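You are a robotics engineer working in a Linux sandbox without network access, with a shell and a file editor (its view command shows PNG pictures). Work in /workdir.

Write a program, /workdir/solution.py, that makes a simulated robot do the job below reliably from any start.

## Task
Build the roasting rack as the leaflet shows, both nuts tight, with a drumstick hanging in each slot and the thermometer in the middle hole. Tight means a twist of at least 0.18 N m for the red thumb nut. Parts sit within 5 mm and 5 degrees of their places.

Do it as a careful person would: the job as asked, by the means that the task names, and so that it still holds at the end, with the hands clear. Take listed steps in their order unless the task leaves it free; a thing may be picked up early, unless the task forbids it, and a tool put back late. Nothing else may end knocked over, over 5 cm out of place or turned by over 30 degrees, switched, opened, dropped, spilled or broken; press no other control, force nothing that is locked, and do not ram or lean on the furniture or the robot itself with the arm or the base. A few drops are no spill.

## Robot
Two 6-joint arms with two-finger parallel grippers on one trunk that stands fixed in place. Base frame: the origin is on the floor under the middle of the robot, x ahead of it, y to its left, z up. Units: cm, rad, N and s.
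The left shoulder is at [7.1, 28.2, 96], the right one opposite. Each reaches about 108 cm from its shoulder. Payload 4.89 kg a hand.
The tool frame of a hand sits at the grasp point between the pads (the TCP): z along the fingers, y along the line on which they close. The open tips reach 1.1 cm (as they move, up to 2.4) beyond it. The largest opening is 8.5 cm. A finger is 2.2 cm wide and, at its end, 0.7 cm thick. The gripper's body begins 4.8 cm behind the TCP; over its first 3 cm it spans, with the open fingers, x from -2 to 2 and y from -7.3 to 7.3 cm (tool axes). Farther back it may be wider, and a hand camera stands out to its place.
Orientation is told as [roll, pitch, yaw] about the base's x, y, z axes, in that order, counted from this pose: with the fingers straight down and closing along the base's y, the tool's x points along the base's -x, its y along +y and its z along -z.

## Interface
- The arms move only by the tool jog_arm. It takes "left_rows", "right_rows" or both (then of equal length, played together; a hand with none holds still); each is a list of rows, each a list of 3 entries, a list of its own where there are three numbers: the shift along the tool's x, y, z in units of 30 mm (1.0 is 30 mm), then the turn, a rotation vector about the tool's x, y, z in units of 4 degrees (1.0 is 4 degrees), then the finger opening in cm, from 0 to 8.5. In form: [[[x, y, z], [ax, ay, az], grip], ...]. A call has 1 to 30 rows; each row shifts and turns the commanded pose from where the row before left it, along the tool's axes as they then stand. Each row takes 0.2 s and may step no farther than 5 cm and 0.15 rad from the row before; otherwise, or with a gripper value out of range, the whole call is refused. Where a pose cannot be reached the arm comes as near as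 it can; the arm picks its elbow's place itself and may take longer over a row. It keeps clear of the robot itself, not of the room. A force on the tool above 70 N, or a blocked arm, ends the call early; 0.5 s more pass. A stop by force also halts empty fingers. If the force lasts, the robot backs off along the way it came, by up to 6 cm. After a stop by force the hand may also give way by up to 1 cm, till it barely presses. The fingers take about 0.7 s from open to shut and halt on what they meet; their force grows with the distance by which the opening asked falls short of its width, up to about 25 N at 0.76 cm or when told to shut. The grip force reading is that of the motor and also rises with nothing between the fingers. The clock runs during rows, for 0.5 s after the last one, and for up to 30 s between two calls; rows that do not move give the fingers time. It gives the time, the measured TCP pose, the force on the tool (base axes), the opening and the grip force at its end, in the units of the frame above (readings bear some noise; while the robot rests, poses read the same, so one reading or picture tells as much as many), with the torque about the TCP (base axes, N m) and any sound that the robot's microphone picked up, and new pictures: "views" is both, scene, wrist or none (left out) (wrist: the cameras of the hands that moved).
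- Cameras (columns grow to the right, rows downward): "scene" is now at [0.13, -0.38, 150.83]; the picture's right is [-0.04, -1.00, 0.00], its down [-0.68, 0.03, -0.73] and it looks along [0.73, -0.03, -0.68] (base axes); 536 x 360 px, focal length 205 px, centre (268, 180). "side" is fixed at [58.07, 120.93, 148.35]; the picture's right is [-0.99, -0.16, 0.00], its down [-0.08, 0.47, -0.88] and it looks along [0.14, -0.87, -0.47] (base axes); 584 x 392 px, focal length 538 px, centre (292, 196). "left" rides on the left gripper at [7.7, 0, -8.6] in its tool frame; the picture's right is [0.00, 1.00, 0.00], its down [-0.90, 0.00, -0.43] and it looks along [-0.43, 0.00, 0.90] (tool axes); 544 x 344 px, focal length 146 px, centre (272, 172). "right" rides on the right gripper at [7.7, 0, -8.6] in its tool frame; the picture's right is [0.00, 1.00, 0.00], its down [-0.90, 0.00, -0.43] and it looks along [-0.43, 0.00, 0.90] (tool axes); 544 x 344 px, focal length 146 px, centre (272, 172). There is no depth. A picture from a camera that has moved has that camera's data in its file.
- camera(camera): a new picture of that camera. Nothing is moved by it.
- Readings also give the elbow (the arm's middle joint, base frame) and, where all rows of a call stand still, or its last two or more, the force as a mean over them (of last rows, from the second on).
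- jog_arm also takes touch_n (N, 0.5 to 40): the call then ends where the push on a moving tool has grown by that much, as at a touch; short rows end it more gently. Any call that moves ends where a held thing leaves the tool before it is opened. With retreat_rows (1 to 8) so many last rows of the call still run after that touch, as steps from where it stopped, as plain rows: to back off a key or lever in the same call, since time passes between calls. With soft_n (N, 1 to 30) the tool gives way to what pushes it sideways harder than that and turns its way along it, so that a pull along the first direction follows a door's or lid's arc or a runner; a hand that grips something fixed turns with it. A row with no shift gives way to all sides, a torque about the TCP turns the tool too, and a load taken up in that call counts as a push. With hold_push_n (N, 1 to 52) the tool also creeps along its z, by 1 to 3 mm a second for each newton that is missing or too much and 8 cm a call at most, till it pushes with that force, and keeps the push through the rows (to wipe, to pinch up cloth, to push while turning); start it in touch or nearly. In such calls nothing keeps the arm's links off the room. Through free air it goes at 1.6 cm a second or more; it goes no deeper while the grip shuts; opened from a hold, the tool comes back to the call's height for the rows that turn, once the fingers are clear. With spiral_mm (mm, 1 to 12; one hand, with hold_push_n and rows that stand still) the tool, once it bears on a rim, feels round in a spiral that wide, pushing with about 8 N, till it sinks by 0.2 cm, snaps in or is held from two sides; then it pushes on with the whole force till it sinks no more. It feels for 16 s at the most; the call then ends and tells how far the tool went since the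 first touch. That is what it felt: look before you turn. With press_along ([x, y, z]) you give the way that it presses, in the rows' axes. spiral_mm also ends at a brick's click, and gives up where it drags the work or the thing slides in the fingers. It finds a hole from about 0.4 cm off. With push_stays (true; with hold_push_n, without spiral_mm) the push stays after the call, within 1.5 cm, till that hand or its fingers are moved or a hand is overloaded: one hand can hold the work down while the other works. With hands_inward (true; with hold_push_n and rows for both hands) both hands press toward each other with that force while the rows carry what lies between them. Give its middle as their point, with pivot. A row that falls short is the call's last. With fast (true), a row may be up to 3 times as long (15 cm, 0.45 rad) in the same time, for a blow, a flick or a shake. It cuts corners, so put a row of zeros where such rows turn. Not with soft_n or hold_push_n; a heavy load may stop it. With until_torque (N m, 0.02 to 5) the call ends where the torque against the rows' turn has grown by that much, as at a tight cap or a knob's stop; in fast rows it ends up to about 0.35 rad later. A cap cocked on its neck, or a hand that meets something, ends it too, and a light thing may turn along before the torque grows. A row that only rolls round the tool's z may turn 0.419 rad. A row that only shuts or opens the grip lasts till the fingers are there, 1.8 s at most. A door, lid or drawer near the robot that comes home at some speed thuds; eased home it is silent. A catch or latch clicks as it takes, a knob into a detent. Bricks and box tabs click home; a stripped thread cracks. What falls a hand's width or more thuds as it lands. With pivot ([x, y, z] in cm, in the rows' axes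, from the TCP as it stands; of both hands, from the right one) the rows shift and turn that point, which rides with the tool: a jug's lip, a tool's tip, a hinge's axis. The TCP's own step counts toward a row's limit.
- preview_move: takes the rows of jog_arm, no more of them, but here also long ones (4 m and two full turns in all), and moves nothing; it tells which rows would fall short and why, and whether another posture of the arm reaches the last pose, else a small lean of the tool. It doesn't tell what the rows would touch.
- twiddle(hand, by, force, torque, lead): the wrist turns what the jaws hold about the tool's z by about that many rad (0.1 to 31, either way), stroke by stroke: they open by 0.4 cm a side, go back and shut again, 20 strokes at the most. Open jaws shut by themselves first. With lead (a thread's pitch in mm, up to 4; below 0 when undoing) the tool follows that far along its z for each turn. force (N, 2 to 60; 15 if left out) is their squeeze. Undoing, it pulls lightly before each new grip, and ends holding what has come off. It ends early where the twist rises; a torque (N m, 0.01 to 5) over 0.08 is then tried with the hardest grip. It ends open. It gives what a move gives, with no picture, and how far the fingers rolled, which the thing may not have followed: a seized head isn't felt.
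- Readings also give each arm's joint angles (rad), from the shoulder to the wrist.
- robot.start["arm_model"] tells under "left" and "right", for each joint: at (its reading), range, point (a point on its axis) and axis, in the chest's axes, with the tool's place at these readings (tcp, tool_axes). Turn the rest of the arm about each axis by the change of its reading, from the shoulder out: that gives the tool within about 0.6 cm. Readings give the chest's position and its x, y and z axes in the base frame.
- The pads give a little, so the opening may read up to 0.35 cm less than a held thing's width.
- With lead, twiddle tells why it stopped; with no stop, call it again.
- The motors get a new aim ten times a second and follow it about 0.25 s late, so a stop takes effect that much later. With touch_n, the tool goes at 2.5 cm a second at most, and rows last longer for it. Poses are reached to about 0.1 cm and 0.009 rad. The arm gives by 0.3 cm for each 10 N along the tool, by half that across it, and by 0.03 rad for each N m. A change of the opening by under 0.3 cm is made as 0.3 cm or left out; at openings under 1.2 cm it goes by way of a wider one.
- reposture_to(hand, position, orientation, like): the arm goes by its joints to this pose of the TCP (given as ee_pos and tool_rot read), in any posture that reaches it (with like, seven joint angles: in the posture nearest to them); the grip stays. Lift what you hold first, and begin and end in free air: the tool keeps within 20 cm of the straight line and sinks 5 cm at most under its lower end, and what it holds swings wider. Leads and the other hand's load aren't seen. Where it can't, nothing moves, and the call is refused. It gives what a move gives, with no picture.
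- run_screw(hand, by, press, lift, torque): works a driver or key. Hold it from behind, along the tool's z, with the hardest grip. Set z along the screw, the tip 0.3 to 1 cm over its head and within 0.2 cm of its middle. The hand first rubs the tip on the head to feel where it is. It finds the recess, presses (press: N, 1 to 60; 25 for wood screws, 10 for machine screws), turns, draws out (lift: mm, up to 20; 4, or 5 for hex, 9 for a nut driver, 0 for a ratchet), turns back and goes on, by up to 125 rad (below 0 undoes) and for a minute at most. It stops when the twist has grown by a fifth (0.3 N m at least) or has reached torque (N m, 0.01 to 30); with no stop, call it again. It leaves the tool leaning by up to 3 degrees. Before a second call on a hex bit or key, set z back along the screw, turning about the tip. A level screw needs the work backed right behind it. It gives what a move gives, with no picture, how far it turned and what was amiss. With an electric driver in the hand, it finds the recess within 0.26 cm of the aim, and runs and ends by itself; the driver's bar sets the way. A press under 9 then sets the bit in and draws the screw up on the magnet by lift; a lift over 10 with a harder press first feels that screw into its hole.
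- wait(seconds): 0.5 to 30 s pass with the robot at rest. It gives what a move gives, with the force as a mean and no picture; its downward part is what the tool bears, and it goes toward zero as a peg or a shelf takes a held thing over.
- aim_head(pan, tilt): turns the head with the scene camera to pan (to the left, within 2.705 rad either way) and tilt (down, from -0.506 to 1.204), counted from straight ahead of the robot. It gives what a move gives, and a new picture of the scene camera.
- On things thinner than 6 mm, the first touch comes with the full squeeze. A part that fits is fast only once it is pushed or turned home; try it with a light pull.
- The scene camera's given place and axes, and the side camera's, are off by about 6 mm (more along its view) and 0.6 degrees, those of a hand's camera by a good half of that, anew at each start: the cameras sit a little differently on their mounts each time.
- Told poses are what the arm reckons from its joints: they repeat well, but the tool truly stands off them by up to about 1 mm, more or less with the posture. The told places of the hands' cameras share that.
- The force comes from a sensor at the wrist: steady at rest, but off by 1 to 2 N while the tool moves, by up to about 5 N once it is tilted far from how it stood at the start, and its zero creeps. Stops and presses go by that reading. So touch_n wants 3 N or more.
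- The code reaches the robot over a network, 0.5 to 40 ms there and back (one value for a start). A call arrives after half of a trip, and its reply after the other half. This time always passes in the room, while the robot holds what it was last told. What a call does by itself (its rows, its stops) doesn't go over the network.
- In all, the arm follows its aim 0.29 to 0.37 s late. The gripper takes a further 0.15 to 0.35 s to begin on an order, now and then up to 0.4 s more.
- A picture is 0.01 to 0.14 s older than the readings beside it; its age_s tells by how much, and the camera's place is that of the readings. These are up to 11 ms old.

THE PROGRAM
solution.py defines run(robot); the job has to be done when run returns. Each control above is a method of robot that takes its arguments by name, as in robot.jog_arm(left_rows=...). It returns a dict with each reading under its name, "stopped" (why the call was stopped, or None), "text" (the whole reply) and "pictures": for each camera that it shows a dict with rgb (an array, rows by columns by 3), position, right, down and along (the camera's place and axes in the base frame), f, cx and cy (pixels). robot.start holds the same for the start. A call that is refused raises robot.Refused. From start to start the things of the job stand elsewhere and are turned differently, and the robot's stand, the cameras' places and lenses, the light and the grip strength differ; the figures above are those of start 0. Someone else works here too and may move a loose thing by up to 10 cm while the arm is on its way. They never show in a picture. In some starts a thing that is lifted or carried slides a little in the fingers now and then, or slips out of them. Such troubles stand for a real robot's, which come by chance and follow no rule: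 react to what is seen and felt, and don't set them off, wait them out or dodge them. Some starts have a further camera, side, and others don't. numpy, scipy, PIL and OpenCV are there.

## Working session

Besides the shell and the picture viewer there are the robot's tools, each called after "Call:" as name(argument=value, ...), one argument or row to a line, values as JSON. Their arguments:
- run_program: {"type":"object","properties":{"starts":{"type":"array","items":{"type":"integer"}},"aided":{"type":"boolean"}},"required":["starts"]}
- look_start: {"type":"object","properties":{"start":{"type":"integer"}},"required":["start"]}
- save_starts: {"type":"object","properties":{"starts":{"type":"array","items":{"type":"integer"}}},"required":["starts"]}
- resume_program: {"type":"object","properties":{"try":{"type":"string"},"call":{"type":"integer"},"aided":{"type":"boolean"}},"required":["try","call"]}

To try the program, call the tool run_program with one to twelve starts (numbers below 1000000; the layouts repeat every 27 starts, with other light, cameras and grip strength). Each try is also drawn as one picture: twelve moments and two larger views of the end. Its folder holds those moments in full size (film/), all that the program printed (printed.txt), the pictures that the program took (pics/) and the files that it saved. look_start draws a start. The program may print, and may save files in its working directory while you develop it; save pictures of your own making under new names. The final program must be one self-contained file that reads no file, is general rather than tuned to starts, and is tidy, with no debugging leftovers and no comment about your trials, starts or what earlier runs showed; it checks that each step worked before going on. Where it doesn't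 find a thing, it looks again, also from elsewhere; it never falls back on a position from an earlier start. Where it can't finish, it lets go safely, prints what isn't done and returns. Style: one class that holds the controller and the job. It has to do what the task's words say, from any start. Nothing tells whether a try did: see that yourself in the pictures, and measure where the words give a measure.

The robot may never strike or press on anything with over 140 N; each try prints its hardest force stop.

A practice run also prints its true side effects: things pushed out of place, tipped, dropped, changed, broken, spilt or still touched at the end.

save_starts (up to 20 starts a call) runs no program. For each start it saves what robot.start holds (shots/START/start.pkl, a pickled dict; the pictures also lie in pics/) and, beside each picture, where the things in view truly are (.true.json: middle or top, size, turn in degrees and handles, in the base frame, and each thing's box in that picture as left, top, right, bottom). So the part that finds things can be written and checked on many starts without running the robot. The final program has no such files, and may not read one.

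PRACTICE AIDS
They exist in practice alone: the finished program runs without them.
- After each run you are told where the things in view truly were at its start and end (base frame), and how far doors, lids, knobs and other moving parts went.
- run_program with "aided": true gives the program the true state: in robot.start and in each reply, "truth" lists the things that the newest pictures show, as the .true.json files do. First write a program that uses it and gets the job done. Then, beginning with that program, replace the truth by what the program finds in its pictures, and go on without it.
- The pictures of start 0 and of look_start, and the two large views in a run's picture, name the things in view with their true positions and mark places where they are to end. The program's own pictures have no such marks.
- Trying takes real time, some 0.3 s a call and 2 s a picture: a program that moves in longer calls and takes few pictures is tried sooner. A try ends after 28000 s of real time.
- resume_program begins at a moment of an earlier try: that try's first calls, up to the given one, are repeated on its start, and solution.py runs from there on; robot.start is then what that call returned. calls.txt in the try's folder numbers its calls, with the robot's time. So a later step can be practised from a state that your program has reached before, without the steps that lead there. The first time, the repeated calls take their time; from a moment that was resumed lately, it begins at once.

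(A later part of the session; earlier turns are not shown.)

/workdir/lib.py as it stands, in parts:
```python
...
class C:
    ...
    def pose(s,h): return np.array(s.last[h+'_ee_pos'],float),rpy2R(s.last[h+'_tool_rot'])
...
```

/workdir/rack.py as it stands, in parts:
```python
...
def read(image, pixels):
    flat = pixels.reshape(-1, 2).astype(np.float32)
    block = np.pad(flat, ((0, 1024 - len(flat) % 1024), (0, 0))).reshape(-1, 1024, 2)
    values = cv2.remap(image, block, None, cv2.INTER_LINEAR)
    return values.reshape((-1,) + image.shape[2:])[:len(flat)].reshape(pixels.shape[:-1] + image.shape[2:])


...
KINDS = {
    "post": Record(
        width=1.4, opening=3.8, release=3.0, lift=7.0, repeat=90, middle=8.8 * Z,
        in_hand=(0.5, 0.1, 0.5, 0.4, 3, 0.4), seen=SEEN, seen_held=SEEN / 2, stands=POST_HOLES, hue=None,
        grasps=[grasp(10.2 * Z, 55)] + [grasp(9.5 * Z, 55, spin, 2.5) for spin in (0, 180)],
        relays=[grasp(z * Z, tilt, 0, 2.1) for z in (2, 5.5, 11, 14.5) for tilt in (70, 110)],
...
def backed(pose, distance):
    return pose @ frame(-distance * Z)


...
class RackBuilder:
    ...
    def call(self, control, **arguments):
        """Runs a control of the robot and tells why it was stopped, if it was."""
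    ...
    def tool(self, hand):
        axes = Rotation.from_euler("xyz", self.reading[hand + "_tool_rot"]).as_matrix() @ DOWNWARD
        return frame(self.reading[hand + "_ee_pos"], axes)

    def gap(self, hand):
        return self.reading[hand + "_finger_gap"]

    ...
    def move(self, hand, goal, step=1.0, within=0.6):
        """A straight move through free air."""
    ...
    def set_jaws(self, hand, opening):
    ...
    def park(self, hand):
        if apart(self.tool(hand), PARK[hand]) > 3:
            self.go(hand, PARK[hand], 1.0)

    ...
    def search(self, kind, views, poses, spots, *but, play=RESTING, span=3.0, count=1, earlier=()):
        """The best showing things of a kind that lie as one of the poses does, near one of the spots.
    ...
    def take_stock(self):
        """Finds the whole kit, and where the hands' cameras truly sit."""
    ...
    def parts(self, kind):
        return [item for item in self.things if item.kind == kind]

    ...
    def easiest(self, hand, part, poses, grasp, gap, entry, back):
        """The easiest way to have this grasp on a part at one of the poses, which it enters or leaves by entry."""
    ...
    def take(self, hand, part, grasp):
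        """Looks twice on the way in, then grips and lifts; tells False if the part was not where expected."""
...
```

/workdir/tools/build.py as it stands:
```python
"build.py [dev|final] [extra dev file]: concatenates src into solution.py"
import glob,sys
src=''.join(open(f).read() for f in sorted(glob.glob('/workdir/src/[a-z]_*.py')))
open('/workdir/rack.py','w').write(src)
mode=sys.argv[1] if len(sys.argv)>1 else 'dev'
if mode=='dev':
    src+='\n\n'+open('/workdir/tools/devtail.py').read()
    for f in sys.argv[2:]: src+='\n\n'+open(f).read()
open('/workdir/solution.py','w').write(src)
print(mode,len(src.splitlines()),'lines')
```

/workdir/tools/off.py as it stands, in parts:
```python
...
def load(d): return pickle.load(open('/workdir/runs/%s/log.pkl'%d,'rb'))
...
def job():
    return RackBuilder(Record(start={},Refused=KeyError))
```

```bash
cd /workdir && python - <<'E'
import glob,re,collections
seqs=[]
for f in sorted(glob.glob('runs/0[23]*/dev.txt')):
    cur=[]
    for l in open(f):
        m=re.search(r'jaws ([\d.]+) gap ([\d.]+)/([\d.]+)',l)
        if 'close_on' in l:
            if cur: seqs.append((f,cur)); cur=[]
        if m: cur.append(tuple(map(float,m.groups())))
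    if cur: seqs.append((f,cur))
print(len(seqs))
first=collections.Counter((s[0][0],s[0][1]) for f,s in seqs)
print(sorted(first.items()))
import numpy as np
for g in sorted(set(s[0][1] for f,s in seqs)):
    F=[s[0][2] for f,s in seqs if s[0][1]==g and s[0][0]==4.01]
    if F: print(g,len(F),np.round(np.percentile(F,[0,10,50,90,100]),1))
for f,s in seqs:
    if len(s)>1: print(f.split('/')[1],' '.join('%.2f>%.2f/%.1f'%x for x in s))
E
sed -n 150,166p runs/034_start145/dev.txt | cut -c1-200; ls runs/034_start145
```

```text
180
[((3.88, 4.16), 1), ((3.9, 4.13), 1), ((3.93, 4.15), 1), ((3.95, 4.06), 1), ((3.95, 4.08), 1), ((3.95, 4.16), 2), ((3.99, 4.19), 1), ((4.0, 4.08), 2), ((4.0, 4.1), 1), ((4.0, 4.12), 1), ((4.0, 4.13), 1), ((4.0, 4.15), 2), ((4.0, 4.17), 2), ((4.01, 4.06), 4), ((4.01, 4.07), 6), ((4.01, 4.08), 27), ((4.01, 4.09), 2), ((4.01, 4.1), 2), ((4.01, 4.11), 4), ((4.01, 4.12), 9), ((4.01, 4.13), 3), ((4.01, 4.14), 4), ((4.01, 4.15), 19), ((4.01, 4.16), 46), ((4.01, 4.17), 4), ((4.01, 4.19), 6), ((4.01, 4.2), 16), ((4.01, 4.21), 8), ((4.01, 4.22), 3)]
4.06 4 [1.8 1.8 1.9 2.  2.1]
4.07 6 [1.5 1.6 2.  2.9 3.1]
4.08 27 [1.4 1.6 2.3 2.7 3.1]
4.09 2 [1.3 1.4 1.6 1.8 1.8]
4.1 2 [2.2 2.2 2.2 2.3 2.3]
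4.11 4 [1.1 1.3 3.2 5.7 6.2]
4.12 9 [ 1.1  1.2  1.6  6.  15.9]
4.13 3 [1.5 1.6 2.1 5.2 6. ]
4.14 4 [4.1 4.2 4.8 5.4 5.5]
4.15 19 [3.1 3.9 4.6 5.4 5.6]
4.16 46 [2.9 3.6 4.6 5.8 6.9]
4.17 4 [4.8 4.8 5.3 6.1 6.3]
4.19 6 [2.1 2.5 3.2 3.8 3.9]
4.2 16 [3.  3.2 4.  5.2 5.5]
4.21 8 [3.7 3.8 4.1 4.9 5.2]
4.22 3 [3.3 3.4 3.8 4.3 4.4]
028_start14 4.00>4.08/2.5 3.94>4.08/2.4 3.88>4.03/5.2
028_start14 3.88>4.16/7.0 3.95>4.16/5.1
028_start14 3.95>4.16/6.1 3.99>4.16/4.4
028_start26 4.00>4.08/2.2 3.93>4.05/4.3
028_start26 3.93>4.15/7.3 4.01>4.15/4.7
028_start3 4.00>4.10/2.7 3.95>4.06/3.4
028_start3 3.95>4.06/2.9 3.90>4.02/3.7
028_start3 3.90>4.13/7.3 3.97>4.17/5.5
029_start106 4.01>4.08/2.6 3.96>4.08/3.0 3.92>4.08/3.2 3.88>4.03/6.4 3.94>4.08/3.7
029_start106 4.01>4.08/2.5 3.96>4.08/3.8
029_start106 4.01>4.16/6.1 4.06>4.21/4.2
029_start113 4.01>4.11/1.7 3.94>4.03/0.8 3.87>3.96/7.3 3.95>4.03/1.4 3.88>3.96/3.6
029_start113 4.01>4.07/1.5 3.94>4.03/2.2 3.88>3.96/6.2 3.93>4.00/3.6
029_start113 4.01>4.07/2.2 3.95>4.07/2.6 3.90>4.00/5.2
029_start113 4.01>4.11/6.2 4.06>4.22/3.0 4.02>4.14/2.2 3.96>4.07/5.3
029_start22 4.01>4.09/1.8 3.94>4.09/3.5
029_start22 4.01>4.13/1.5 3.94>4.09/3.2 3.91>4.03/5.5
029_start22 4.01>4.17/6.3 4.06>4.20/3.4
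029_start8 4.01>4.08/1.5 3.94>4.00/3.8
029_start8 4.01>4.08/1.4 3.94>4.08/2.8 3.89>4.00/3.5
030_start112 4.01>4.06/1.9 3.94>4.06/1.9 3.87>4.03/3.8
030_start112 4.01>4.19/2.9 3.97>4.16/4.3
030_start112 4.01>4.06/1.8 3.94>4.06/2.9 3.90>4.03/5.0
030_start112 4.01>4.16/2.9 3.97>4.16/3.8
030_start114 4.01>4.11/1.1 3.94>4.07/3.4
030_start114 4.01>4.07/1.9 3.94>4.07/3.2 3.91>4.03/5.4
030_start115 4.01>4.10/2.3 3.95>4.02/1.4 3.88>3.98/6.1 3.93>4.02/2.4 3.87>3.98/3.5
030_start115 4.01>4.13/6.0 4.06>4.13/5.6
030_start115 4.01>4.10/2.2 3.95>4.06/1.8 3.88>3.98/3.4
030_start117 4.01>4.07/1.8 3.94>4.05/1.8 3.87>3.96/2.7 3.82>3.91/3.5
030_start117 4.01>4.12/15.9 4.11>4.21/1.8 4.04>4.16/3.8
030_start130 4.01>4.12/1.6 3.94>4.08/2.5 3.89>4.04/4.8
030_start130 4.01>4.08/2.6 3.96>4.08/2.8 3.91>4.08/2.7 3.86>4.04/4.4
030_start131 4.01>4.08/2.8 3.96>4.04/3.5
030_start131 4.01>4.16/6.1 4.06>4.16/2.4 4.00>4.12/4.2
030_start131 4.01>4.08/2.4 3.95>4.04/3.6
030_start5 4.01>4.08/2.4 3.95>4.08/2.8 3.91>4.08/3.3
030_start5 4.01>4.08/3.1 3.97>4.08/3.4
032_start134 4.01>4.16/3.1 3.97>4.12/3.9
032_start134 4.01>4.08/1.7 3.94>4.08/2.6 3.89>4.04/4.5
032_start134 4.01>4.08/2.2 3.95>4.08/2.7 3.90>4.04/4.7
032_start134 4.01>4.20/3.0 3.97>4.16/5.9
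032_start5 4.01>4.12/2.2 3.95>4.08/5.5
032_start5 4.01>4.08/1.4 3.94>4.08/3.1 3.90>4.05/3.8
032_start5 4.01>4.12/1.1 3.94>4.08/3.8
033_start136 4.01>4.08/3.0 3.97>4.08/3.5
033_start136 4.01>4.08/2.5 3.96>4.04/2.7 3.91>4.04/3.2 3.87>4.04/3.4
033_start147 4.01>4.08/1.8 3.94>4.08/2.8 3.89>4.03/5.3
033_start149 4.01>4.12/1.2 3.94>4.09/4.0
033_start149 4.01>4.19/3.1 3.97>4.16/4.5
033_start149 4.01>4.09/1.3 3.94>4.09/1.8 3.87>4.03/4.1
033_start149 4.01>4.19/3.2 3.98>4.19/3.9
033_start149 4.01>4.19/2.1 3.94>4.16/4.1
033_start151 4.01>4.12/1.5 3.94>4.03/0.7 3.87>4.09/5.6
033_start151 4.01>4.12/2.4 3.95>4.09/1.9 3.88>4.03/4.1
033_start153 4.01>4.07/2.7 3.96>4.07/4.0
033_start153 4.01>4.16/6.9 4.08>4.21/2.4 4.02>4.16/5.2
033_start153 4.01>4.07/3.1 3.97>4.07/3.3
033_start153 4.01>4.16/6.5 4.07>4.21/3.6
033_start155 4.01>4.06/2.1 3.94>4.06/2.3 3.88>4.03/5.0
033_start155 4.01>4.06/1.9 3.94>4.06/2.3 3.88>4.03/4.2
033_start5 4.01>4.08/2.3 3.95>4.08/3.1 3.91>4.05/3.5
033_start5 4.01>4.08/2.6 3.96>4.08/3.4
034_start136 4.01>4.08/2.4 3.95>4.04/2.8 3.91>4.04/3.5
034_start136 4.01>4.08/1.9 3.94>4.04/2.3 3.88>4.00/5.1
034_start138 4.01>4.13/2.1 3.94>4.13/3.9
034_start143 4.01>4.08/2.3 3.95>4.08/4.3
034_start143 4.01>4.08/2.1 3.94>4.08/2.8 3.90>4.03/4.4
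034_start144 4.01>4.20/3.0 3.97>4.15/3.9
034_start144 4.01>4.15/3.1 3.97>4.15/4.7
034_start144 4.01>4.08/2.3 3.95>4.08/2.6 3.90>4.04/3.6
034_start145 4.01>4.08/2.3 3.95>4.08/2.3 3.89>4.01/1.0 3.82>3.88/1.8 3.75>3.88/2.7 3.71>3.77/2.3
034_start145 4.01>4.08/2.1 3.94>4.01/0.0 3.87>3.94/1.2 3.80>3.84/2.3 3.74>3.84/2.6 3.71>3.84/3.3
034_start156 4.01>4.08/2.3 3.95>4.08/2.7 3.90>4.04/4.6
034_start156 4.01>4.08/1.6 3.94>4.08/2.1 3.87>4.04/3.9
034_start157 4.01>4.12/1.5 3.94>4.12/2.3 3.88>4.08/4.8
034_start157 4.01>4.08/2.4 3.95>4.08/3.0 3.91>4.04/5.2
 781.2     M41 drumstick 1 sup 0.49 at [ 87.12 -37.38  77.99] lean 90.1/90 E[0.12 0.02 0.09] mv 0.08
 783.3     M42 drumstick 1 sup 0.47 at [ 87.06 -37.4   77.99] lean 90.2/90 E[0.06 0.   0.09] mv 0.06
 784.2     #285 feel right
 786.3       -> False short [ 0.04 -0.03  0.09] p [85.03, -37.36, 78.75] F [0.5, -0.8, 0.2] T [0.1, 0.08, -0.02] gap 5.47/0.1
 786.3     #286 close_on right drumstick 1
 790.8       jaws 4.01 gap 4.08/2.3
 795.2       jaws 3.95 gap 4.08/2.3
 797.4       #297 jog_arm STOP stopped in row 1 (right hand): the held thing left the tool; the commanded pose is now the measured one
 801.5       jaws 3.89 gap 4.01/1.0
 803.6       #302 jog_arm STOP stopped in row 1 (right hand): the held thing left the tool; the commanded pose is now the measured one
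 807.4       jaws 3.82 gap 3.88/1.8
 812.2       jaws 3.75 gap 3.88/2.7
 814.4       #311 jog_arm STOP stopped in row 1 (right hand): the held thing left the tool; the commanded pose is now the measured one
 818.7       jaws 3.71 gap 3.77/2.3
 818.7       -> p [85.06, -37.37, 78.87] F [0.4, -0.6, -0.1] T [0.07, 0.07, 0.0] gap 3.77/2.3
 820.6   #314 align right the drumstick in slot 3
 834.0     S43 rail sup 0.40 at [84.15 -4.1  92.56] lean 0.0/0 E[-0.05 -0.2   0.06]
calls.txt
dev.txt
film
film.png
log.pkl
pics
printed.txt
solution.py
```

```bash
cd /workdir && python - <<'E'
exec(open('tools/off.py').read())
L=load('034_start145')
for v in L['views'][::6]:
    T=[u for u in v['truth'] if 'drum' in u['name']]
    if T: print(round(v['time']),[(u['size'],u.get('state')) for u in T][:6])
print(T[0])
E
python - <<'E'
import glob,re,collections
c=collections.defaultdict(list)
for f in sorted(glob.glob('/workdir/runs/03[2-4]*/dev.txt')):
    h=None
    out=[]
    for l in open(f):
        if 'close_on' in l and 'drum' in l: h=l.split()[3][0]+l.split()[5]
        m=re.search(r'jaws ([\d.]+) gap ([\d.]+)/([\d.]+)',l)
        if m and h: out.append(h+':'+m.group(2)+'/'+m.group(3)); h=None
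    print(f.split('/')[-2],' '.join(out))
E
cat tools/resume.py
```

```text
6 [([4.3, 4.3, 12.6], None), ([4.3, 4.3, 12.6], None), ([4.3, 4.3, 12.6], None), ([4.3, 4.3, 12.6], None), ([4.3, 4.3, 12.6], None), ([4.3, 4.3, 12.6], None)]
25 [([4.3, 4.3, 12.6], None), ([4.3, 4.3, 12.6], None), ([4.3, 4.3, 12.6], None), ([4.3, 4.3, 12.6], None), ([4.3, 4.3, 12.6], None), ([4.3, 4.3, 12.6], None)]
53 [([4.3, 4.3, 12.6], None), ([4.3, 4.3, 12.6], None), ([4.3, 4.3, 12.6], None), ([4.3, 4.3, 12.6], None), ([4.3, 4.3, 12.6], None), ([4.3, 4.3, 12.6], None)]
114 [([4.3, 4.3, 12.6], None), ([4.3, 4.3, 12.6], None), ([4.3, 4.3, 12.6], None), ([4.3, 4.3, 12.6], None), ([4.3, 4.3, 12.6], None), ([4.3, 4.3, 12.6], None)]
153 [([4.3, 4.3, 12.6], None), ([4.3, 4.3, 12.6], None), ([4.3, 4.3, 12.6], None), ([4.3, 4.3, 12.6], None), ([4.3, 4.3, 12.6], None), ([4.3, 4.3, 12.6], None)]
200 [([4.3, 4.3, 12.6], None), ([4.3, 4.3, 12.6], None), ([4.3, 4.3, 12.6], None), ([4.3, 4.3, 12.6], None), ([4.3, 4.3, 12.6], None), ([4.3, 4.3, 12.6], None)]
236 [([4.3, 4.3, 12.6], None), ([4.3, 4.3, 12.6], None), ([4.3, 4.3, 12.6], None), ([4.3, 4.3, 12.6], None), ([4.3, 4.3, 12.6], None), ([4.3, 4.3, 12.6], None)]
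260 [([4.3, 4.3, 12.6], None), ([4.3, 4.3, 12.6], None), ([4.3, 4.3, 12.6], None), ([4.3, 4.3, 12.6], None), ([4.3, 4.3, 12.6], None), ([4.3, 4.3, 12.6], None)]
309 [([4.3, 4.3, 12.6], None), ([4.3, 4.3, 12.6], None), ([4.3, 4.3, 12.6], None), ([4.3, 4.3, 12.6], None), ([4.3, 4.3, 12.6], None), ([4.3, 4.3, 12.6], None)]
349 [([4.3, 4.3, 12.6], None), ([4.3, 4.3, 12.6], None), ([4.3, 4.3, 12.6], None), ([4.3, 4.3, 12.6], None), ([4.3, 4.3, 12.6], None), ([4.3, 4.3, 12.6], None)]
570 [([4.3, 4.3, 12.6], None), ([4.3, 4.3, 12.6], None), ([4.3, 4.3, 12.6], None), ([4.3, 4.3, 12.6], None), ([4.3, 4.3, 12.6], None), ([4.3, 4.3, 12.6], None)]
781 [([4.3, 4.3, 12.6], None), ([4.3, 4.3, 12.6], None), ([4.3, 4.3, 12.6], None), ([4.3, 4.3, 12.6], None), ([4.3, 4.3, 12.6], None), ([4.3, 4.3, 12.6], None)]
841 [([4.3, 4.3, 12.6], None), ([4.3, 4.3, 12.6], None), ([4.3, 4.3, 12.6], None), ([4.3, 4.3, 12.6], None), ([4.3, 4.3, 12.6], None), ([4.3, 4.3, 12.6], None)]
879 [([4.3, 4.3, 12.6], None), ([4.3, 4.3, 12.6], None), ([4.3, 4.3, 12.6], None), ([4.3, 4.3, 12.6], None), ([4.3, 4.3, 12.6], None), ([4.3, 4.3, 12.6], None)]
920 [([4.3, 4.3, 12.6], None), ([4.3, 4.3, 12.6], None), ([4.3, 4.3, 12.6], None), ([4.3, 4.3, 12.6], None), ([4.3, 4.3, 12.6], None), ([4.3, 4.3, 12.6], None)]
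936 [([4.3, 4.3, 12.6], None), ([4.3, 4.3, 12.6], None), ([4.3, 4.3, 12.6], None), ([4.3, 4.3, 12.6], None), ([4.3, 4.3, 12.6], None), ([4.3, 4.3, 12.6], None)]
1005 [([4.3, 4.3, 12.6], None), ([4.3, 4.3, 12.6], None), ([4.3, 4.3, 12.6], None), ([4.3, 4.3, 12.6], None), ([4.3, 4.3, 12.6], None), ([4.3, 4.3, 12.6], None)]
1045 [([4.3, 4.3, 12.6], None), ([4.3, 4.3, 12.6], None), ([4.3, 4.3, 12.6], None), ([4.3, 4.3, 12.6], None), ([4.3, 4.3, 12.6], None), ([4.3, 4.3, 12.6], None)]
1113 [([4.3, 4.3, 12.6], None), ([4.3, 4.3, 12.6], None), ([4.3, 4.3, 12.6], None), ([4.3, 4.3, 12.6], None), ([4.3, 4.3, 12.6], None), ([4.3, 4.3, 12.6], None)]
1129 [([4.3, 4.3, 12.6], None), ([4.3, 4.3, 12.6], None), ([4.3, 4.3, 12.6], None), ([4.3, 4.3, 12.6], None), ([4.3, 4.3, 12.6], None), ([4.3, 4.3, 12.6], None)]
1188 [([4.3, 4.3, 12.6], None), ([4.3, 4.3, 12.6], None), ([4.3, 4.3, 12.6], None), ([4.3, 4.3, 12.6], None), ([4.3, 4.3, 12.6], None), ([4.3, 4.3, 12.6], None)]
1203 [([4.3, 4.3, 12.6], None), ([4.3, 4.3, 12.6], None), ([4.3, 4.3, 12.6], None), ([4.3, 4.3, 12.6], None), ([4.3, 4.3, 12.6], None), ([4.3, 4.3, 12.6], None)]
1266 [([4.3, 4.3, 12.6], None), ([4.3, 4.3, 12.6], None), ([4.3, 4.3, 12.6], None), ([4.3, 4.3, 12.6], None), ([4.3, 4.3, 12.6], None), ([4.3, 4.3, 12.6], None)]
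1278 [([4.3, 4.3, 12.6], None), ([4.3, 4.3, 12.6], None), ([4.3, 4.3, 12.6], None), ([4.3, 4.3, 12.6], None), ([4.3, 4.3, 12.6], None), ([4.3, 4.3, 12.6], None)]
1322 [([4.3, 4.3, 12.6], None), ([4.3, 4.3, 12.6], None), ([4.3, 4.3, 12.6], None), ([4.3, 4.3, 12.6], None), ([4.3, 4.3, 12.6], None), ([4.3, 4.3, 12.6], None)]
1372 [([4.3, 4.3, 12.6], None), ([4.3, 4.3, 12.6], None), ([4.3, 4.3, 12.6], None), ([4.3, 4.3, 12.6], None), ([4.3, 4.3, 12.6], None), ([4.3, 4.3, 12.6], None)]
{'name': 'spiced drumstick', 'centre': [83.2, 4.3, 87.8], 'size': [4.3, 4.3, 12.6], 'yaw': -110.0, 'tilt': 0, 'foot_top_z': [81.5, 94.1]}
032_start115 
032_start128 
032_start132 
032_start133 
032_start134 r2:4.16/3.1 l2:4.08/1.7 r3:4.16/3.3 r1:4.2/4.0 l5:4.08/2.2 l6:4.16/4.6 l4:4.2/3.0
032_start5 r5:4.12/2.2 r5:4.08/1.4 r6:4.15/5.0 r3:4.15/4.5 l2:4.12/1.1 l4:4.15/5.4 l4:4.15/4.6 l1:4.15/5.2 l1:4.15/5.0
033_start136 r4:4.08/3.0 r5:4.16/4.7 r1:4.16/4.6 l2:4.08/2.5 l3:4.16/4.5
033_start145 
033_start147 r5:4.11/4.6 r6:4.16/3.6 r4:4.16/5.3 l2:4.08/1.8 l3:4.16/4.2 l1:4.16/4.1
033_start149 r2:4.12/1.2 r3:4.19/3.8 r1:4.19/3.1 l5:4.09/1.3 l4:4.19/3.2 l6:4.19/2.1
033_start151 r5:4.12/1.5 r6:4.21/4.1 r2:4.21/4.6 l3:4.12/2.4 l4:4.15/4.5 l1:4.21/3.7
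033_start153 r5:4.07/2.7 r6:4.21/4.8 r3:4.16/6.9 l2:4.07/3.1 l4:4.21/5.2 l1:4.16/6.5
033_start155 r5:4.06/2.1 r6:4.16/4.5 r4:4.16/4.2 l2:4.06/1.9 l3:4.16/4.4 l1:4.16/4.3
033_start5 r5:4.08/2.3 r6:4.15/4.5 r4:4.2/4.4 l2:4.08/2.6 l3:4.15/5.2 l1:4.15/5.4
034_start136 r3:4.08/2.4 r6:4.16/4.7 r1:4.16/3.8 l4:4.08/1.9 l2:4.16/4.3 l5:4.16/4.8
034_start138 r5:4.16/3.3 r6:4.16/5.2 r4:4.16/3.5 l3:4.13/2.1 l2:4.16/4.6 l1:4.16/5.3
034_start143 r2:4.08/2.3 r6:4.16/5.9 r1:4.16/5.6 l4:4.08/2.1 l5:4.21/4.0 l3:4.21/3.8
034_start144 r2:4.15/3.8 r6:4.2/3.0 r1:4.15/3.1 l5:4.08/2.3 l3:4.15/5.1 l4:4.15/3.9
034_start145 r1:4.08/2.3 r3:4.15/4.4 r2:4.15/4.3 l5:4.08/2.1 l6:4.22/3.3 l4:4.15/4.3
034_start146 
034_start156 r1:4.08/2.3 r3:4.2/3.3 r2:4.16/4.6 l5:4.08/1.6 l6:4.2/3.5 l4:4.16/4.7
034_start157 r1:4.12/1.5 r5:4.16/5.1 r2:4.2/3.9 l3:4.08/2.4 l6:4.2/5.2 l4:4.16/4.7
"resume.py RUN 'seat name' [last seat name]: builds a dev solution that goes on from that seat; prints the call number"
import pickle,sys,subprocess
S=pickle.load(open('/workdir/runs/%s/log.pkl'%sys.argv[1],'rb'))['snaps']; name=[k for k in S if sys.argv[2] in k][0]; s=S[name]
open('/tmp/res.py','w').write('''
def dev_main(job):
    s=%r
    job.mount={h:np.array(m) for h,m in s['mount'].items()}; job.opening=s['opening']
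    for t in s['things']:
        x=thing(t['name'],t['kind'],np.array(t['pose'])); x.seated=t['seated']; job.things.append(x)
    job.pan,job.board=job.parts('pan')[0],job.parts('board')[0]
    seats=job.seats
    def rest():
        on=False
        for seat in seats():
            on=on or seat.name==%r
            if on: yield seat
            if on and %r in seat.name: return
    job.seats=rest; job.take_stock=lambda:None; job.build()
'''%(s,name,(sys.argv[3:] or ['none'])[0]))
subprocess.run(['python','/workdir/tools/build.py','dev','/tmp/res.py']); print(name,'call',s['call'])
```

```bash
cd /workdir && python - <<'E'
exec(open('tools/off.py').read())
L=load('034_start145')
for u in L['views'][0]['truth']+L['views'][1]['truth']:
    if 'drum' in u['name']: print(u)
E
cat > tools/griptest.py <<'E'
def dev_main(job):
    job.take_stock()
    D=sorted(job.parts('drumstick'),key=lambda d:d.pose[1,3])
    class Done(Exception): pass
    def close_on(hand,part):
        out=[]
        for o in job.plan_o:
            job.set_jaws(hand,o+.7); a=(job.gap(hand),job.reading[hand+'_grasp_force'])
            job.set_jaws(hand,o); b=(job.gap(hand),job.reading[hand+'_grasp_force'])
            job.call('wait',seconds=3); c=(job.gap(hand),job.reading[hand+'_grasp_force'])
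            out.append('%.2f: open %.2f/%.1f shut %.2f/%.1f later %.2f/%.1f'%(o,*a,*b,*c))
        print(hand,'y %.1f'%part.pose[1,3],'tool z axis',job.tool(hand)[:3,2]); print('\n'.join(out))
        job.set_jaws(hand,5.0); job.move(hand,backed(job.tool(hand),6)); raise Done
    job.close_on=close_on
    for k,O in ((1,(4.15,4.08,4.01,4.01,4.01,4.01,3.95,3.95,4.01)),(4,(4.15,4.08,4.01,3.94,3.87,3.8,3.73,3.94,4.01)),(0,(4.15,4.08,4.01,4.01))):
        part=D[k]; hand='right' if k<3 else 'left'; job.plan_o=O
        how=KINDS['drumstick']
        way=job.easiest(hand,part,[part.pose],how.grasps[0],how.opening,how.lift*Z,6.5)
        try: job.take(hand,part,inv(part.pose)@way.tool)
        except Done: pass
        job.park(hand)
E
python tools/build.py dev tools/griptest.py
```

```text
{'name': 'spiced drumstick', 'centre': [87.0, 36.0, 77.9], 'size': [4.3, 4.3, 12.6], 'yaw': -90.0, 'tilt': 90, 'foot_top_z': [75.2, 80.5]}
{'name': 'spiced drumstick', 'centre': [87.0, 29.4, 77.9], 'size': [4.3, 4.3, 12.6], 'yaw': -90.0, 'tilt': 90, 'foot_top_z': [75.2, 80.5]}
{'name': 'spiced drumstick', 'centre': [87.0, 22.8, 77.9], 'size': [4.3, 4.3, 12.6], 'yaw': -90.0, 'tilt': 90, 'foot_top_z': [75.2, 80.5]}
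{'name': 'spiced drumstick', 'centre': [87.0, -30.8, 77.9], 'size': [4.3, 4.3, 12.6], 'yaw': -90.0, 'tilt': 90, 'foot_top_z': [75.2, 80.5]}
{'name': 'spiced drumstick', 'centre': [87.0, -37.4, 77.9], 'size': [4.3, 4.3, 12.6], 'yaw': -90.0, 'tilt': 90, 'foot_top_z': [75.2, 80.5]}
{'name': 'spiced drumstick', 'centre': [87.0, -44.0, 77.9], 'size': [4.3, 4.3, 12.6], 'yaw': -90.0, 'tilt': 90, 'foot_top_z': [75.2, 80.5]}
{'name': 'spiced drumstick', 'centre': [87.0, 36.0, 77.9], 'size': [4.3, 4.3, 12.6], 'yaw': -90.0, 'tilt': 90, 'foot_top_z': [75.2, 80.5]}
{'name': 'spiced drumstick', 'centre': [87.0, 29.4, 77.9], 'size': [4.3, 4.3, 12.6], 'yaw': -90.0, 'tilt': 90, 'foot_top_z': [75.2, 80.5]}
{'name': 'spiced drumstick', 'centre': [87.0, 22.8, 77.9], 'size': [4.3, 4.3, 12.6], 'yaw': -90.0, 'tilt': 90, 'foot_top_z': [75.2, 80.5]}
{'name': 'spiced drumstick', 'centre': [87.0, -30.8, 77.9], 'size': [4.3, 4.3, 12.6], 'yaw': -90.0, 'tilt': 90, 'foot_top_z': [75.2, 80.5]}
{'name': 'spiced drumstick', 'centre': [87.0, -37.4, 77.9], 'size': [4.3, 4.3, 12.6], 'yaw': -90.0, 'tilt': 90, 'foot_top_z': [75.2, 80.5]}
{'name': 'spiced drumstick', 'centre': [87.0, -44.0, 77.9], 'size': [4.3, 4.3, 12.6], 'yaw': -90.0, 'tilt': 90, 'foot_top_z': [75.2, 80.5]}
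dev 1760 lines
```

Call:
run_program(
  starts=[145,136],
  aided=true,
)

```text
start 145: the program ran to its end; ended at 367 s after 221 calls; force stops 0; side effects: none; picture: runs/035_start145/film.png
truly, at the start (base frame, cm): rack post middle [70.5, 34.5, 84.6], turned -90.0 degrees; rack post middle [70.5, 27.5, 84.6], turned -90.0 degrees; slotted rail middle [97.1, -4.0, 77.0], turned -90.0 degrees; spiced drumstick middle [87.0, 36.0, 77.9], turned -90.0 degrees; spiced drumstick middle [87.0, 29.4, 77.9], turned -90.0 degrees; spiced drumstick middle [87.0, 22.8, 77.9], turned -90.0 degrees; spiced drumstick middle [87.0, -30.8, 77.9], turned -90.0 degrees; spiced drumstick middle [87.0, -37.4, 77.9], turned -90.0 degrees; spiced drumstick middle [87.0, -44.0, 77.9], turned -90.0 degrees; oven thermometer middle [70.5, -42.5, 80.1], turned -90.0 degrees; red thumb nut middle [71.6, -17.9, 76.2], turned 178.0 degrees; red thumb nut middle [72.7, -47.3, 76.2], turned 89.0 degrees; ribbed meat tray middle [87.0, -37.4, 76.3], turned -90.0 degrees; white prep board middle [83.0, -4.0, 78.4], turned -90.0 degrees; drip pan middle [84.5, -4.0, 77.2], turned -90.0 degrees
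truly, at the end (base frame, cm): rack post middle [70.5, 34.5, 84.6], turned -90.0 degrees; rack post middle [70.5, 27.5, 84.6], turned -90.0 degrees; slotted rail middle [97.1, -4.0, 77.0], turned -90.0 degrees; spiced drumstick middle [87.0, 36.0, 77.9], turned -90.0 degrees; spiced drumstick middle [87.0, 29.3, 77.9], turned -90.0 degrees; spiced drumstick middle [87.0, 22.8, 77.9], turned -90.0 degrees; spiced drumstick middle [87.0, -30.8, 77.9], turned -90.0 degrees; spiced drumstick middle [87.0, -37.4, 77.9], turned -90.0 degrees; spiced drumstick middle [87.0, -44.0, 77.9], turned -90.0 degrees; oven thermometer middle [70.5, -42.5, 80.1], turned -90.0 degrees; red thumb nut middle [71.6, -17.9, 76.2], turned 178.0 degrees; red thumb nut middle [72.7, -47.3, 76.2], turned 89.0 degrees
right y -37.4 tool z axis [-0.35  0.   -0.94]
4.15: open 4.83/0.0 shut 4.11/0.4 later 4.11/0.4
4.08: open 4.83/0.0 shut 4.15/0.2 later 4.15/0.0
4.01: open 4.76/0.1 shut 4.11/1.0 later 4.11/2.1
4.01: open 4.69/0.1 shut 4.08/3.0 later 4.08/2.7
4.01: open 4.76/0.0 shut 4.11/1.7 later 4.11/1.8
4.01: open 4.69/0.1 shut 4.08/2.6 later 4.08/2.3
3.95: open 4.69/0.1 shut 4.08/2.8 later 4.08/3.0
3.95: open 4.62/0.0 shut 4.08/2.8 later 4.08/3.4
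4.01: open 4.76/0.1 shut 4.08/1.9 later 4.08/1.4
left y 29.3 tool z axis [-0.34  0.   -0.94]
4.15: open 4.83/0.2 shut 4.15/0.5 later 4.15/0.2
4.08: open 4.76/0.0 shut 4.11/1.7 later 4.11/1.4
4.01: open 4.69/0.2 shut 4.08/2.6 later 4.08/2.8
3.94: open 4.69/0.1 shut 4.08/3.4 later 4.08/3.0
3.87: open 4.56/0.0 shut 4.05/5.4 later 4.05/5.7
3.80: open 4.52/0.0 shut 4.05/6.0 later 4.05/6.7
3.73: open 4.49/0.0 shut 4.01/9.3 later 4.01/9.3
3.94: open 4.62/0.1 shut 4.08/4.2 later 4.08/3.6
4.01: open 4.73/0.0 shut 4.11/2.2 later 4.11/2.0
right y -44.0 tool z axis [-0.34 -0.09 -0.94]
4.15: open 4.90/0.0 shut 4.22/0.4 later 4.22/1.0
4.08: open 4.79/0.0 shut 4.22/1.6 later 4.22/2.1
4.01: open 4.76/0.0 shut 4.11/5.8 later 4.11/6.0
4.01: open 4.76/0.0 shut 4.11/3.7 later 4.11/4.0
real 406 s, robot 367 s, views 29

start 136: the program ran to its end; ended at 131 s after 70 calls; force stops 0; side effects: none; picture: runs/035_start136/film.png
truly, at the start (base frame, cm): rack post middle [75.5, 39.5, 84.6], turned -90.0 degrees; rack post middle [75.5, 32.5, 84.6], turned -90.0 degrees; slotted rail middle [102.0, 1.0, 77.0], turned -90.0 degrees; spiced drumstick middle [92.0, 41.0, 77.9], turned -90.0 degrees; spiced drumstick middle [92.0, 34.4, 77.9], turned -90.0 degrees; spiced drumstick middle [92.0, 27.8, 77.9], turned -90.0 degrees; spiced drumstick middle [92.0, -25.8, 77.9], turned -90.0 degrees; spiced drumstick middle [92.0, -32.4, 77.9], turned -90.0 degrees; spiced drumstick middle [92.0, -39.0, 77.9], turned -90.0 degrees; oven thermometer middle [75.5, -37.5, 80.1], turned -90.0 degrees; red thumb nut middle [69.9, -7.6, 76.2], turned -59.0 degrees; red thumb nut middle [72.1, -32.4, 76.2], turned 166.0 degrees; ribbed meat tray middle [92.0, -32.4,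 76.3], turned -90.0 degrees; right grocery cupboard drawer middle [23.8, 83.7, 78.3], slid to 0.0 (shut 0.0, open 36.0)
truly, at the end (base frame, cm): rack post middle [75.5, 39.5, 84.6], turned -90.0 degrees; rack post middle [75.5, 32.5, 84.6], turned -90.0 degrees; slotted rail middle [102.0, 1.0, 77.0], turned -90.0 degrees; spiced drumstick middle [92.0, 41.0, 77.9], turned -90.0 degrees; spiced drumstick middle [92.0, 34.4, 77.9], turned -90.0 degrees; spiced drumstick middle [92.0, 27.8, 77.9], turned -90.0 degrees; spiced drumstick middle [92.0, -25.8, 77.9], turned -90.0 degrees; spiced drumstick middle [92.0, -32.4, 77.9], turned -90.0 degrees; spiced drumstick middle [92.0, -39.0, 77.9], turned -90.0 degrees; oven thermometer middle [75.5, -37.5, 80.1], turned -90.0 degrees; red thumb nut middle [69.9, -7.6, 76.2], turned -59.0 degrees; red thumb nut middle [72.1, -32.4, 76.2], turned 166.0 degrees; ribbed meat tray middle [92.0, -32.4, 76.3], turned -90.0 degrees; white prep board middle [88.0, 1.0, 78.4], turned -90.0 degrees; drip pan middle [89.5, 1.0, 77.2], turned -90.0 degrees
truly, parts that move: right grocery cupboard drawer slides from 0 (shut) to 360 (open) mm: 0 at the start, 0 to 0 on the way, 0 at the end
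^^^^^^^^^^^^^^^^^^^^^^^^^^^^^^^^^^^^^^^^^^^^^^^^^^^^^
  File "solution.py", line 882, in follow
    raise RuntimeError(f"the {hand} arm has no clear way")
RuntimeError: the right arm has no clear way

real 113 s, robot 131 s, views 23
```

```bash
cd /workdir && sed -n 140,192p runs/034_start145/dev.txt | cut -c1-190; sed -n 255,290p runs/034_start145/dev.txt | cut -c1-190; awk 'NR>=284 && NR<=316' runs/034_start145/calls.txt | cut -c1-160
```

```text
 596.2     #266 force left
 599.7       -> [-0.5  0.4 -3. ]
 601.0   #269 tighten left nut 2 the left nut
 601.0     twiddle [84.34, 14.76, 95.61] None
 664.2     twiddle [84.42, 14.56, 95.48] None
 728.6     twiddle [84.25, 14.62, 95.43] the twist at the wrist rose to the torque asked for
 768.7     S40 rail sup 0.44 at [84.08 -3.97 92.56] lean 0.0/0 E[-0.12 -0.07  0.06]
 768.7     -> p [84.25, 14.61, 98.41] F [0.7, 0.9, -1.0] T [-0.12, 0.09, -0.01] gap 3.71/0.0
 768.7 #277 install the drumstick in slot 3
 769.9   #278 take right drumstick 1
 781.2     M41 drumstick 1 sup 0.49 at [ 87.12 -37.38  77.99] lean 90.1/90 E[0.12 0.02 0.09] mv 0.08
 783.3     M42 drumstick 1 sup 0.47 at [ 87.06 -37.4   77.99] lean 90.2/90 E[0.06 0.   0.09] mv 0.06
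 784.2     #285 feel right
 786.3       -> False short [ 0.04 -0.03  0.09] p [85.03, -37.36, 78.75] F [0.5, -0.8, 0.2] T [0.1, 0.08, -0.02] gap 5.47/0.1
 786.3     #286 close_on right drumstick 1
 790.8       jaws 4.01 gap 4.08/2.3
 795.2       jaws 3.95 gap 4.08/2.3
 797.4       #297 jog_arm STOP stopped in row 1 (right hand): the held thing left the tool; the commanded pose is now the measured one
 801.5       jaws 3.89 gap 4.01/1.0
 803.6       #302 jog_arm STOP stopped in row 1 (right hand): the held thing left the tool; the commanded pose is now the measured one
 807.4       jaws 3.82 gap 3.88/1.8
 812.2       jaws 3.75 gap 3.88/2.7
 814.4       #311 jog_arm STOP stopped in row 1 (right hand): the held thing left the tool; the commanded pose is now the measured one
 818.7       jaws 3.71 gap 3.77/2.3
 818.7       -> p [85.06, -37.37, 78.87] F [0.4, -0.6, -0.1] T [0.07, 0.07, 0.0] gap 3.77/2.3
 820.6   #314 align right the drumstick in slot 3
 834.0     S43 rail sup 0.40 at [84.15 -4.1  92.56] lean 0.0/0 E[-0.05 -0.2   0.06]
 834.0     M44 drumstick 1 sup 0.26 at [78.12 -6.91 88.77] lean 0.1/0 E[ 0.02 -0.11  0.07] mv 0.08
 834.0     M44 rail sup 0.41 at [84.21 -4.13 92.51] lean 0.1/0 E[ 0.01 -0.23  0.01] mv 0.08
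 838.1     S45 rail sup 0.38 at [84.17 -4.11 92.56] lean 0.0/0 E[-0.03 -0.21  0.06]
 838.1     M46 drumstick 1 sup 0.20 at [79.33 -6.91 88.86] lean 2.4/0 E[ 0.13 -0.11  0.06] mv 0.09
 838.1     M46 rail sup 0.39 at [84.25 -4.14 92.49] lean 0.2/0 E[ 0.05 -0.24 -0.01] mv 0.11
 841.8     S47 rail sup 0.40 at [84.18 -4.12 92.56] lean 0.0/0 E[-0.02 -0.22  0.06]
 841.8     M48 drumstick 1 sup 0.26 at [79.16 -7.04 88.73] lean 2.1/3 E[ 0.06 -0.14  0.03] mv 0.09
 841.8     M48 rail sup 0.40 at [84.23 -4.12 92.51] lean 0.1/0 E[ 0.03 -0.22  0.01] mv 0.07
 845.5     S49 rail sup 0.39 at [84.17 -4.11 92.56] lean 0.0/0 E[-0.03 -0.21  0.06]
 845.5     M50 drumstick 1 sup 0.25 at [79.25 -6.92 88.87] lean 0.6/1 E[ 0.05 -0.12  0.07] mv 0.10
 845.5     M50 rail sup 0.39 at [84.21 -4.13 92.52] lean 0.1/0 E[ 0.01 -0.23  0.02] mv 0.06
 847.2   #338 feel right
 850.7     -> False short [ 0.07 -0.06 -0.11] p [82.41, -6.82, 86.89] F [0.6, 0.1, -1.7] T [0.01, -0.2, -0.02] gap 3.77/3.2
 852.7   S51 rail sup 0.37 at [84.21 -4.11 92.56] lean 0.0/0 E[ 0.01 -0.21  0.06]
 852.7   M52 drumstick 1 sup 0.25 at [83.96 -6.79 88.93] lean 8.3/1 E[0.66 0.01 0.13] mv 0.78
 852.7   #343 feel right
 856.1     -> True short [-0.05 -0.05 -0.28] p [82.33, -6.83, 85.86] F [1.0, -0.1, 0.0] T [0.06, -0.14, 0.02] gap 3.77/2.5
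 856.1   #344 release right drumstick 1
 860.0   #347 nudge right drumstick 1 the drumstick in slot 3
 867.6     #351 feel right
 871.2       -> False short [ 0.04 -0.1   0.06] p [79.88, -6.85, 94.89] F [0.4, 0.0, -0.6] T [0.0, -0.2, 0.0] gap 0.0/27.0
 872.9     #353 inspect right drumstick 1 the drumstick in slot 3
 880.0       S53 rail sup 0.34 at [84.09 -3.88 92.56] lean 0.0/0 E[-0.11  0.02  0.06]
 880.0       M54 drumstick 1 sup 0.27 at [83.24 -6.71 87.81] lean 0.9/0 E[ 0.04 -0.01  0.01] mv 0.23
 880.0 #358 install the drumstick in slot 2
 881.5   #359 take right drumstick 3
1045.7 #468 install the drumstick in slot 4
1047.1   #469 take left drumstick 5
1056.2     M79 drumstick 5 sup 0.41 at [87.02 29.32 77.96] lean 89.9/90 E[ 0.02 -0.08  0.06] mv 0.06
1059.0     M80 drumstick 5 sup 0.41 at [86.96 29.32 77.97] lean 90.0/90 E[-0.04 -0.08  0.07] mv 0.07
1059.9     #477 feel left
1062.0       -> False short [ 0.07  0.02 -0.08] p [84.9, 29.31, 78.9] F [-0.6, 0.6, 0.2] T [-0.04, -0.07, 0.04] gap 5.51/0.1
1062.0     #478 close_on left drumstick 5
1066.5       jaws 4.01 gap 4.08/2.1
1072.9       jaws 3.94 gap 4.01/0.0
1077.4       jaws 3.87 gap 3.94/1.2
1082.7       jaws 3.80 gap 3.84/2.3
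1087.1       jaws 3.74 gap 3.84/2.6
1091.4       jaws 3.71 gap 3.84/3.3
1091.4       -> p [84.92, 29.31, 78.91] F [-0.2, 0.2, -0.4] T [-0.02, 0.02, 0.03] gap 3.84/3.3
1093.3   #506 align left the drumstick in slot 4
1110.2     S81 rail sup 0.38 at [84.31 -4.06 92.56] lean 0.0/0 E[0.11 0.14 0.06]
1110.2     M82 drumstick 5 sup 0.26 at [78.26 -1.31 88.87] lean 1.4/0 E[ 0.16 -0.01  0.07] mv 0.16
1110.2     M82 rail sup 0.41 at [84.28 -4.08 92.57] lean 0.1/0 E[0.08 0.12 0.07] mv 0.03
1114.2     S83 rail sup 0.37 at [84.29 -4.07 92.56] lean 0.0/0 E[0.09 0.13 0.06]
1114.2     M84 drumstick 5 sup 0.30 at [79.24 -1.32 88.89] lean 1.8/2 E[ 0.04 -0.02  0.09] mv 0.07
1114.2     M84 rail sup 0.41 at [84.28 -4.07 92.57] lean 0.1/0 E[0.08 0.13 0.07] mv 0.01
1117.9     S85 rail sup 0.36 at [84.28 -4.06 92.56] lean 0.0/0 E[0.08 0.14 0.06]
1117.9     M86 drumstick 5 sup 0.24 at [79.35 -1.26 88.89] lean 4.0/1 E[0.25 0.04 0.09] mv 0.11
1117.9     M86 rail sup 0.41 at [84.27 -4.07 92.58] lean 0.1/0 E[0.07 0.13 0.08] mv 0.02
1121.6     S87 rail sup 0.38 at [84.3  -4.06 92.56] lean 0.0/0 E[0.1  0.14 0.06]
1121.6     M88 drumstick 5 sup 0.29 at [79.17 -1.26 88.82] lean 3.8/4 E[0.07 0.04 0.02] mv 0.14
1121.6     M88 rail sup 0.42 at [84.28 -4.07 92.57] lean 0.1/0 E[0.08 0.13 0.07] mv 0.03
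1124.1   #532 feel left
1127.8     -> False short [-0.    0.11 -0.08] p [82.37, -1.44, 86.87] F [0.1, 0.3, -1.5] T [-0.01, -0.05, -0.17] gap 3.84/3.0
1129.8   S89 rail sup 0.39 at [84.27 -4.07 92.56] lean 0.0/0 E[0.07 0.13 0.06]
1129.8   M90 drumstick 5 sup 0.28 at [84.03 -1.4  89.05] lean 7.7/1 E[ 0.73 -0.    0.15] mv 0.57
1129.8   #537 feel left
1133.3     -> True short [ 0.09 -0.03 -0.19] p [82.08, -1.3, 85.78] F [-0.5, -0.2, -0.1] T [0.0, -0.08, -0.08] gap 3.84/2.8
1133.3   #538 release left drumstick 5
1137.3   #541 nudge left drumstick 5 the drumstick in slot 4
1144.4     #545 feel left
284 783.3 s camera
285 784.2 s jog_arm
286 786.3 s jog_arm
287 787.5 s jog_arm
288 788.5 s wait
289 789.8 s jog_arm
290 790.8 s wait
291 792.1 s jog_arm
292 793.1 s wait
293 794.2 s jog_arm
294 795.2 s wait
295 796.4 s jog_arm
296 797.4 s wait
297 799.6 s jog_arm
298 800.5 s jog_arm
299 801.5 s wait
300 802.6 s jog_arm
301 803.6 s wait
302 805.6 s jog_arm
303 806.4 s jog_arm
304 807.4 s wait
305 808.7 s jog_arm
306 809.7 s wait
307 811.2 s jog_arm
308 812.2 s wait
309 813.4 s jog_arm
310 814.4 s wait
311 816.9 s jog_arm
312 817.7 s jog_arm
313 818.7 s wait
314 820.6 s jog_arm
315 823.8 s jog_arm
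316 827.9 s jog_arm
```

```bash
cd /workdir && cat > tools/griptest2.py <<'E'
def dev_main(job):
    hand='right'; job.opening[hand]=5.5
    def g(): return '%.2f/%.1f'%(job.gap(hand),job.reading[hand+'_grasp_force'])
    def row(*os):
        s=job.call('jog_arm',right_rows=[[[0,0,0],[0,0,0],o] for o in os]); a=g(); job.call('wait',seconds=.5)
        return '%s>%s,%s%s'%(os,a,g(),' LEFT' if s else '')
    print(job.reading['right_ee_pos'],job.reading['right_tool_rot'])
    for o in (4.01,3.95,3.89,3.89,3.89,4.01):
        print(row(o+.7),row(o),job.reading['right_wrist_force'])
    row(5.0); job.opening[hand]=5.0; job.move(hand,backed(job.tool(hand),6))
E
python tools/build.py dev tools/griptest2.py
```

```text
dev 1749 lines
```

Call:
resume_program(
  try="034_start145",
  call=286,
  aided=true,
)

```text
start 145: the program ran to its end; ended at 818 s after 27 calls; force stops 0; side effects: none; picture: runs/036_start145/film.png
truly, at the start (base frame, cm): rack post middle [70.5, 34.5, 84.6], turned -90.0 degrees; rack post middle [70.5, 27.5, 84.6], turned -90.0 degrees; slotted rail middle [97.1, -4.0, 77.0], turned -90.0 degrees; spiced drumstick middle [87.0, 36.0, 77.9], turned -90.0 degrees; spiced drumstick middle [87.0, 29.4, 77.9], turned -90.0 degrees; spiced drumstick middle [87.0, 22.8, 77.9], turned -90.0 degrees; spiced drumstick middle [87.0, -30.8, 77.9], turned -90.0 degrees; spiced drumstick middle [87.0, -37.4, 77.9], turned -90.0 degrees; spiced drumstick middle [87.0, -44.0, 77.9], turned -90.0 degrees; oven thermometer middle [70.5, -42.5, 80.1], turned -90.0 degrees; red thumb nut middle [71.6, -17.9, 76.2], turned 178.0 degrees; red thumb nut middle [72.7, -47.3, 76.2], turned 89.0 degrees; ribbed meat tray middle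 [87.0, -37.4, 76.3], turned -90.0 degrees; white prep board middle [83.0, -4.0, 78.4], turned -90.0 degrees; drip pan middle [84.5, -4.0, 77.2], turned -90.0 degrees
truly, at the end (base frame, cm): rack post middle [84.2, 14.6, 84.6], turned -92.0 degrees; rack post middle [84.2, -22.6, 84.6], turned -91.0 degrees; slotted rail middle [84.2, -3.9, 92.5], turned -90.0 degrees; spiced drumstick middle [87.0, 36.0, 77.9], turned -90.0 degrees; spiced drumstick middle [87.0, 29.4, 77.9], turned -90.0 degrees; spiced drumstick middle [87.0, 22.8, 77.9], turned -90.0 degrees; spiced drumstick middle [87.0, -30.8, 77.9], turned -90.0 degrees; spiced drumstick middle [87.0, -37.3, 77.9], turned -90.0 degrees; spiced drumstick middle [87.0, -44.0, 77.9], turned -90.0 degrees; oven thermometer middle [70.5, -42.5, 80.1], turned -90.0 degrees; red thumb nut middle [84.2, 14.6, 93.5], turned 156.0 degrees; red thumb nut middle [84.2, -22.6, 93.5], turned 67.0 degrees; ribbed meat tray middle [87.0, -37.4, 76.3], turned -90.0 degrees; ribbed meat tray middle [87.0, 29.4, 76.3], turned -90.0 degrees; drip pan middle [84.5, -4.0, 77.2], turned -90.0 degrees; white prep board middle [83.0, -4.0, 78.4], turned -90.0 degrees
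[85.04, -37.34, 78.77] [0.0, 0.353, -0.003]
(4.71,)>4.69/0.1,4.69/0.0 (4.01,)>4.08/2.3,4.08/2.3 [0.8, -0.9, 0.1]
(4.65,)>4.62/0.1,4.62/0.1 (3.95,)>4.08/2.8,4.08/3.2 [0.6, -0.8, 0.5]
(4.59,)>4.62/0.1,4.62/0.0 (3.89,)>3.94/0.4,4.01/1.1 LEFT [0.8, -0.4, 0.1]
(4.59,)>4.56/0.0,4.56/0.0 (3.89,)>3.94/1.8,3.94/2.9 [0.6, -0.7, 0.4]
(4.59,)>4.62/0.1,4.62/0.0 (3.89,)>4.01/0.8,4.01/1.9 [0.6, -0.7, 0.2]
(4.71,)>4.76/0.0,4.76/0.0 (4.01,)>4.08/0.0,4.08/0.1 [0.3, -0.7, 0.1]
real 902 s, robot 818 s, views 0
```

```bash
cd /workdir && cat > tools/griptest2.py <<'E'
def dev_main(job):
    hand='right'; job.opening[hand]=5.5
    def g(): return '%.2f/%.1f'%(job.gap(hand),job.reading[hand+'_grasp_force'])
    def row(*os):
        s=job.call('jog_arm',right_rows=[[[0,0,0],[0,0,0],o] for o in os]); a=g(); job.call('wait',seconds=.5)
        return '%s>%s,%s%s'%(['%.2f'%o for o in os],a,g(),' LEFT' if s else '')
    for o in (4.01,3.95,3.89,3.89,3.89,3.89,3.85,3.8,3.8,3.8,3.75,3.7,4.01):
        print(row(o+.7),row(o+.32),row(o))
    row(5.0); job.opening[hand]=5.0; job.move(hand,backed(job.tool(hand),6))
E
python tools/build.py dev tools/griptest2.py
```

```text
dev 1748 lines
```

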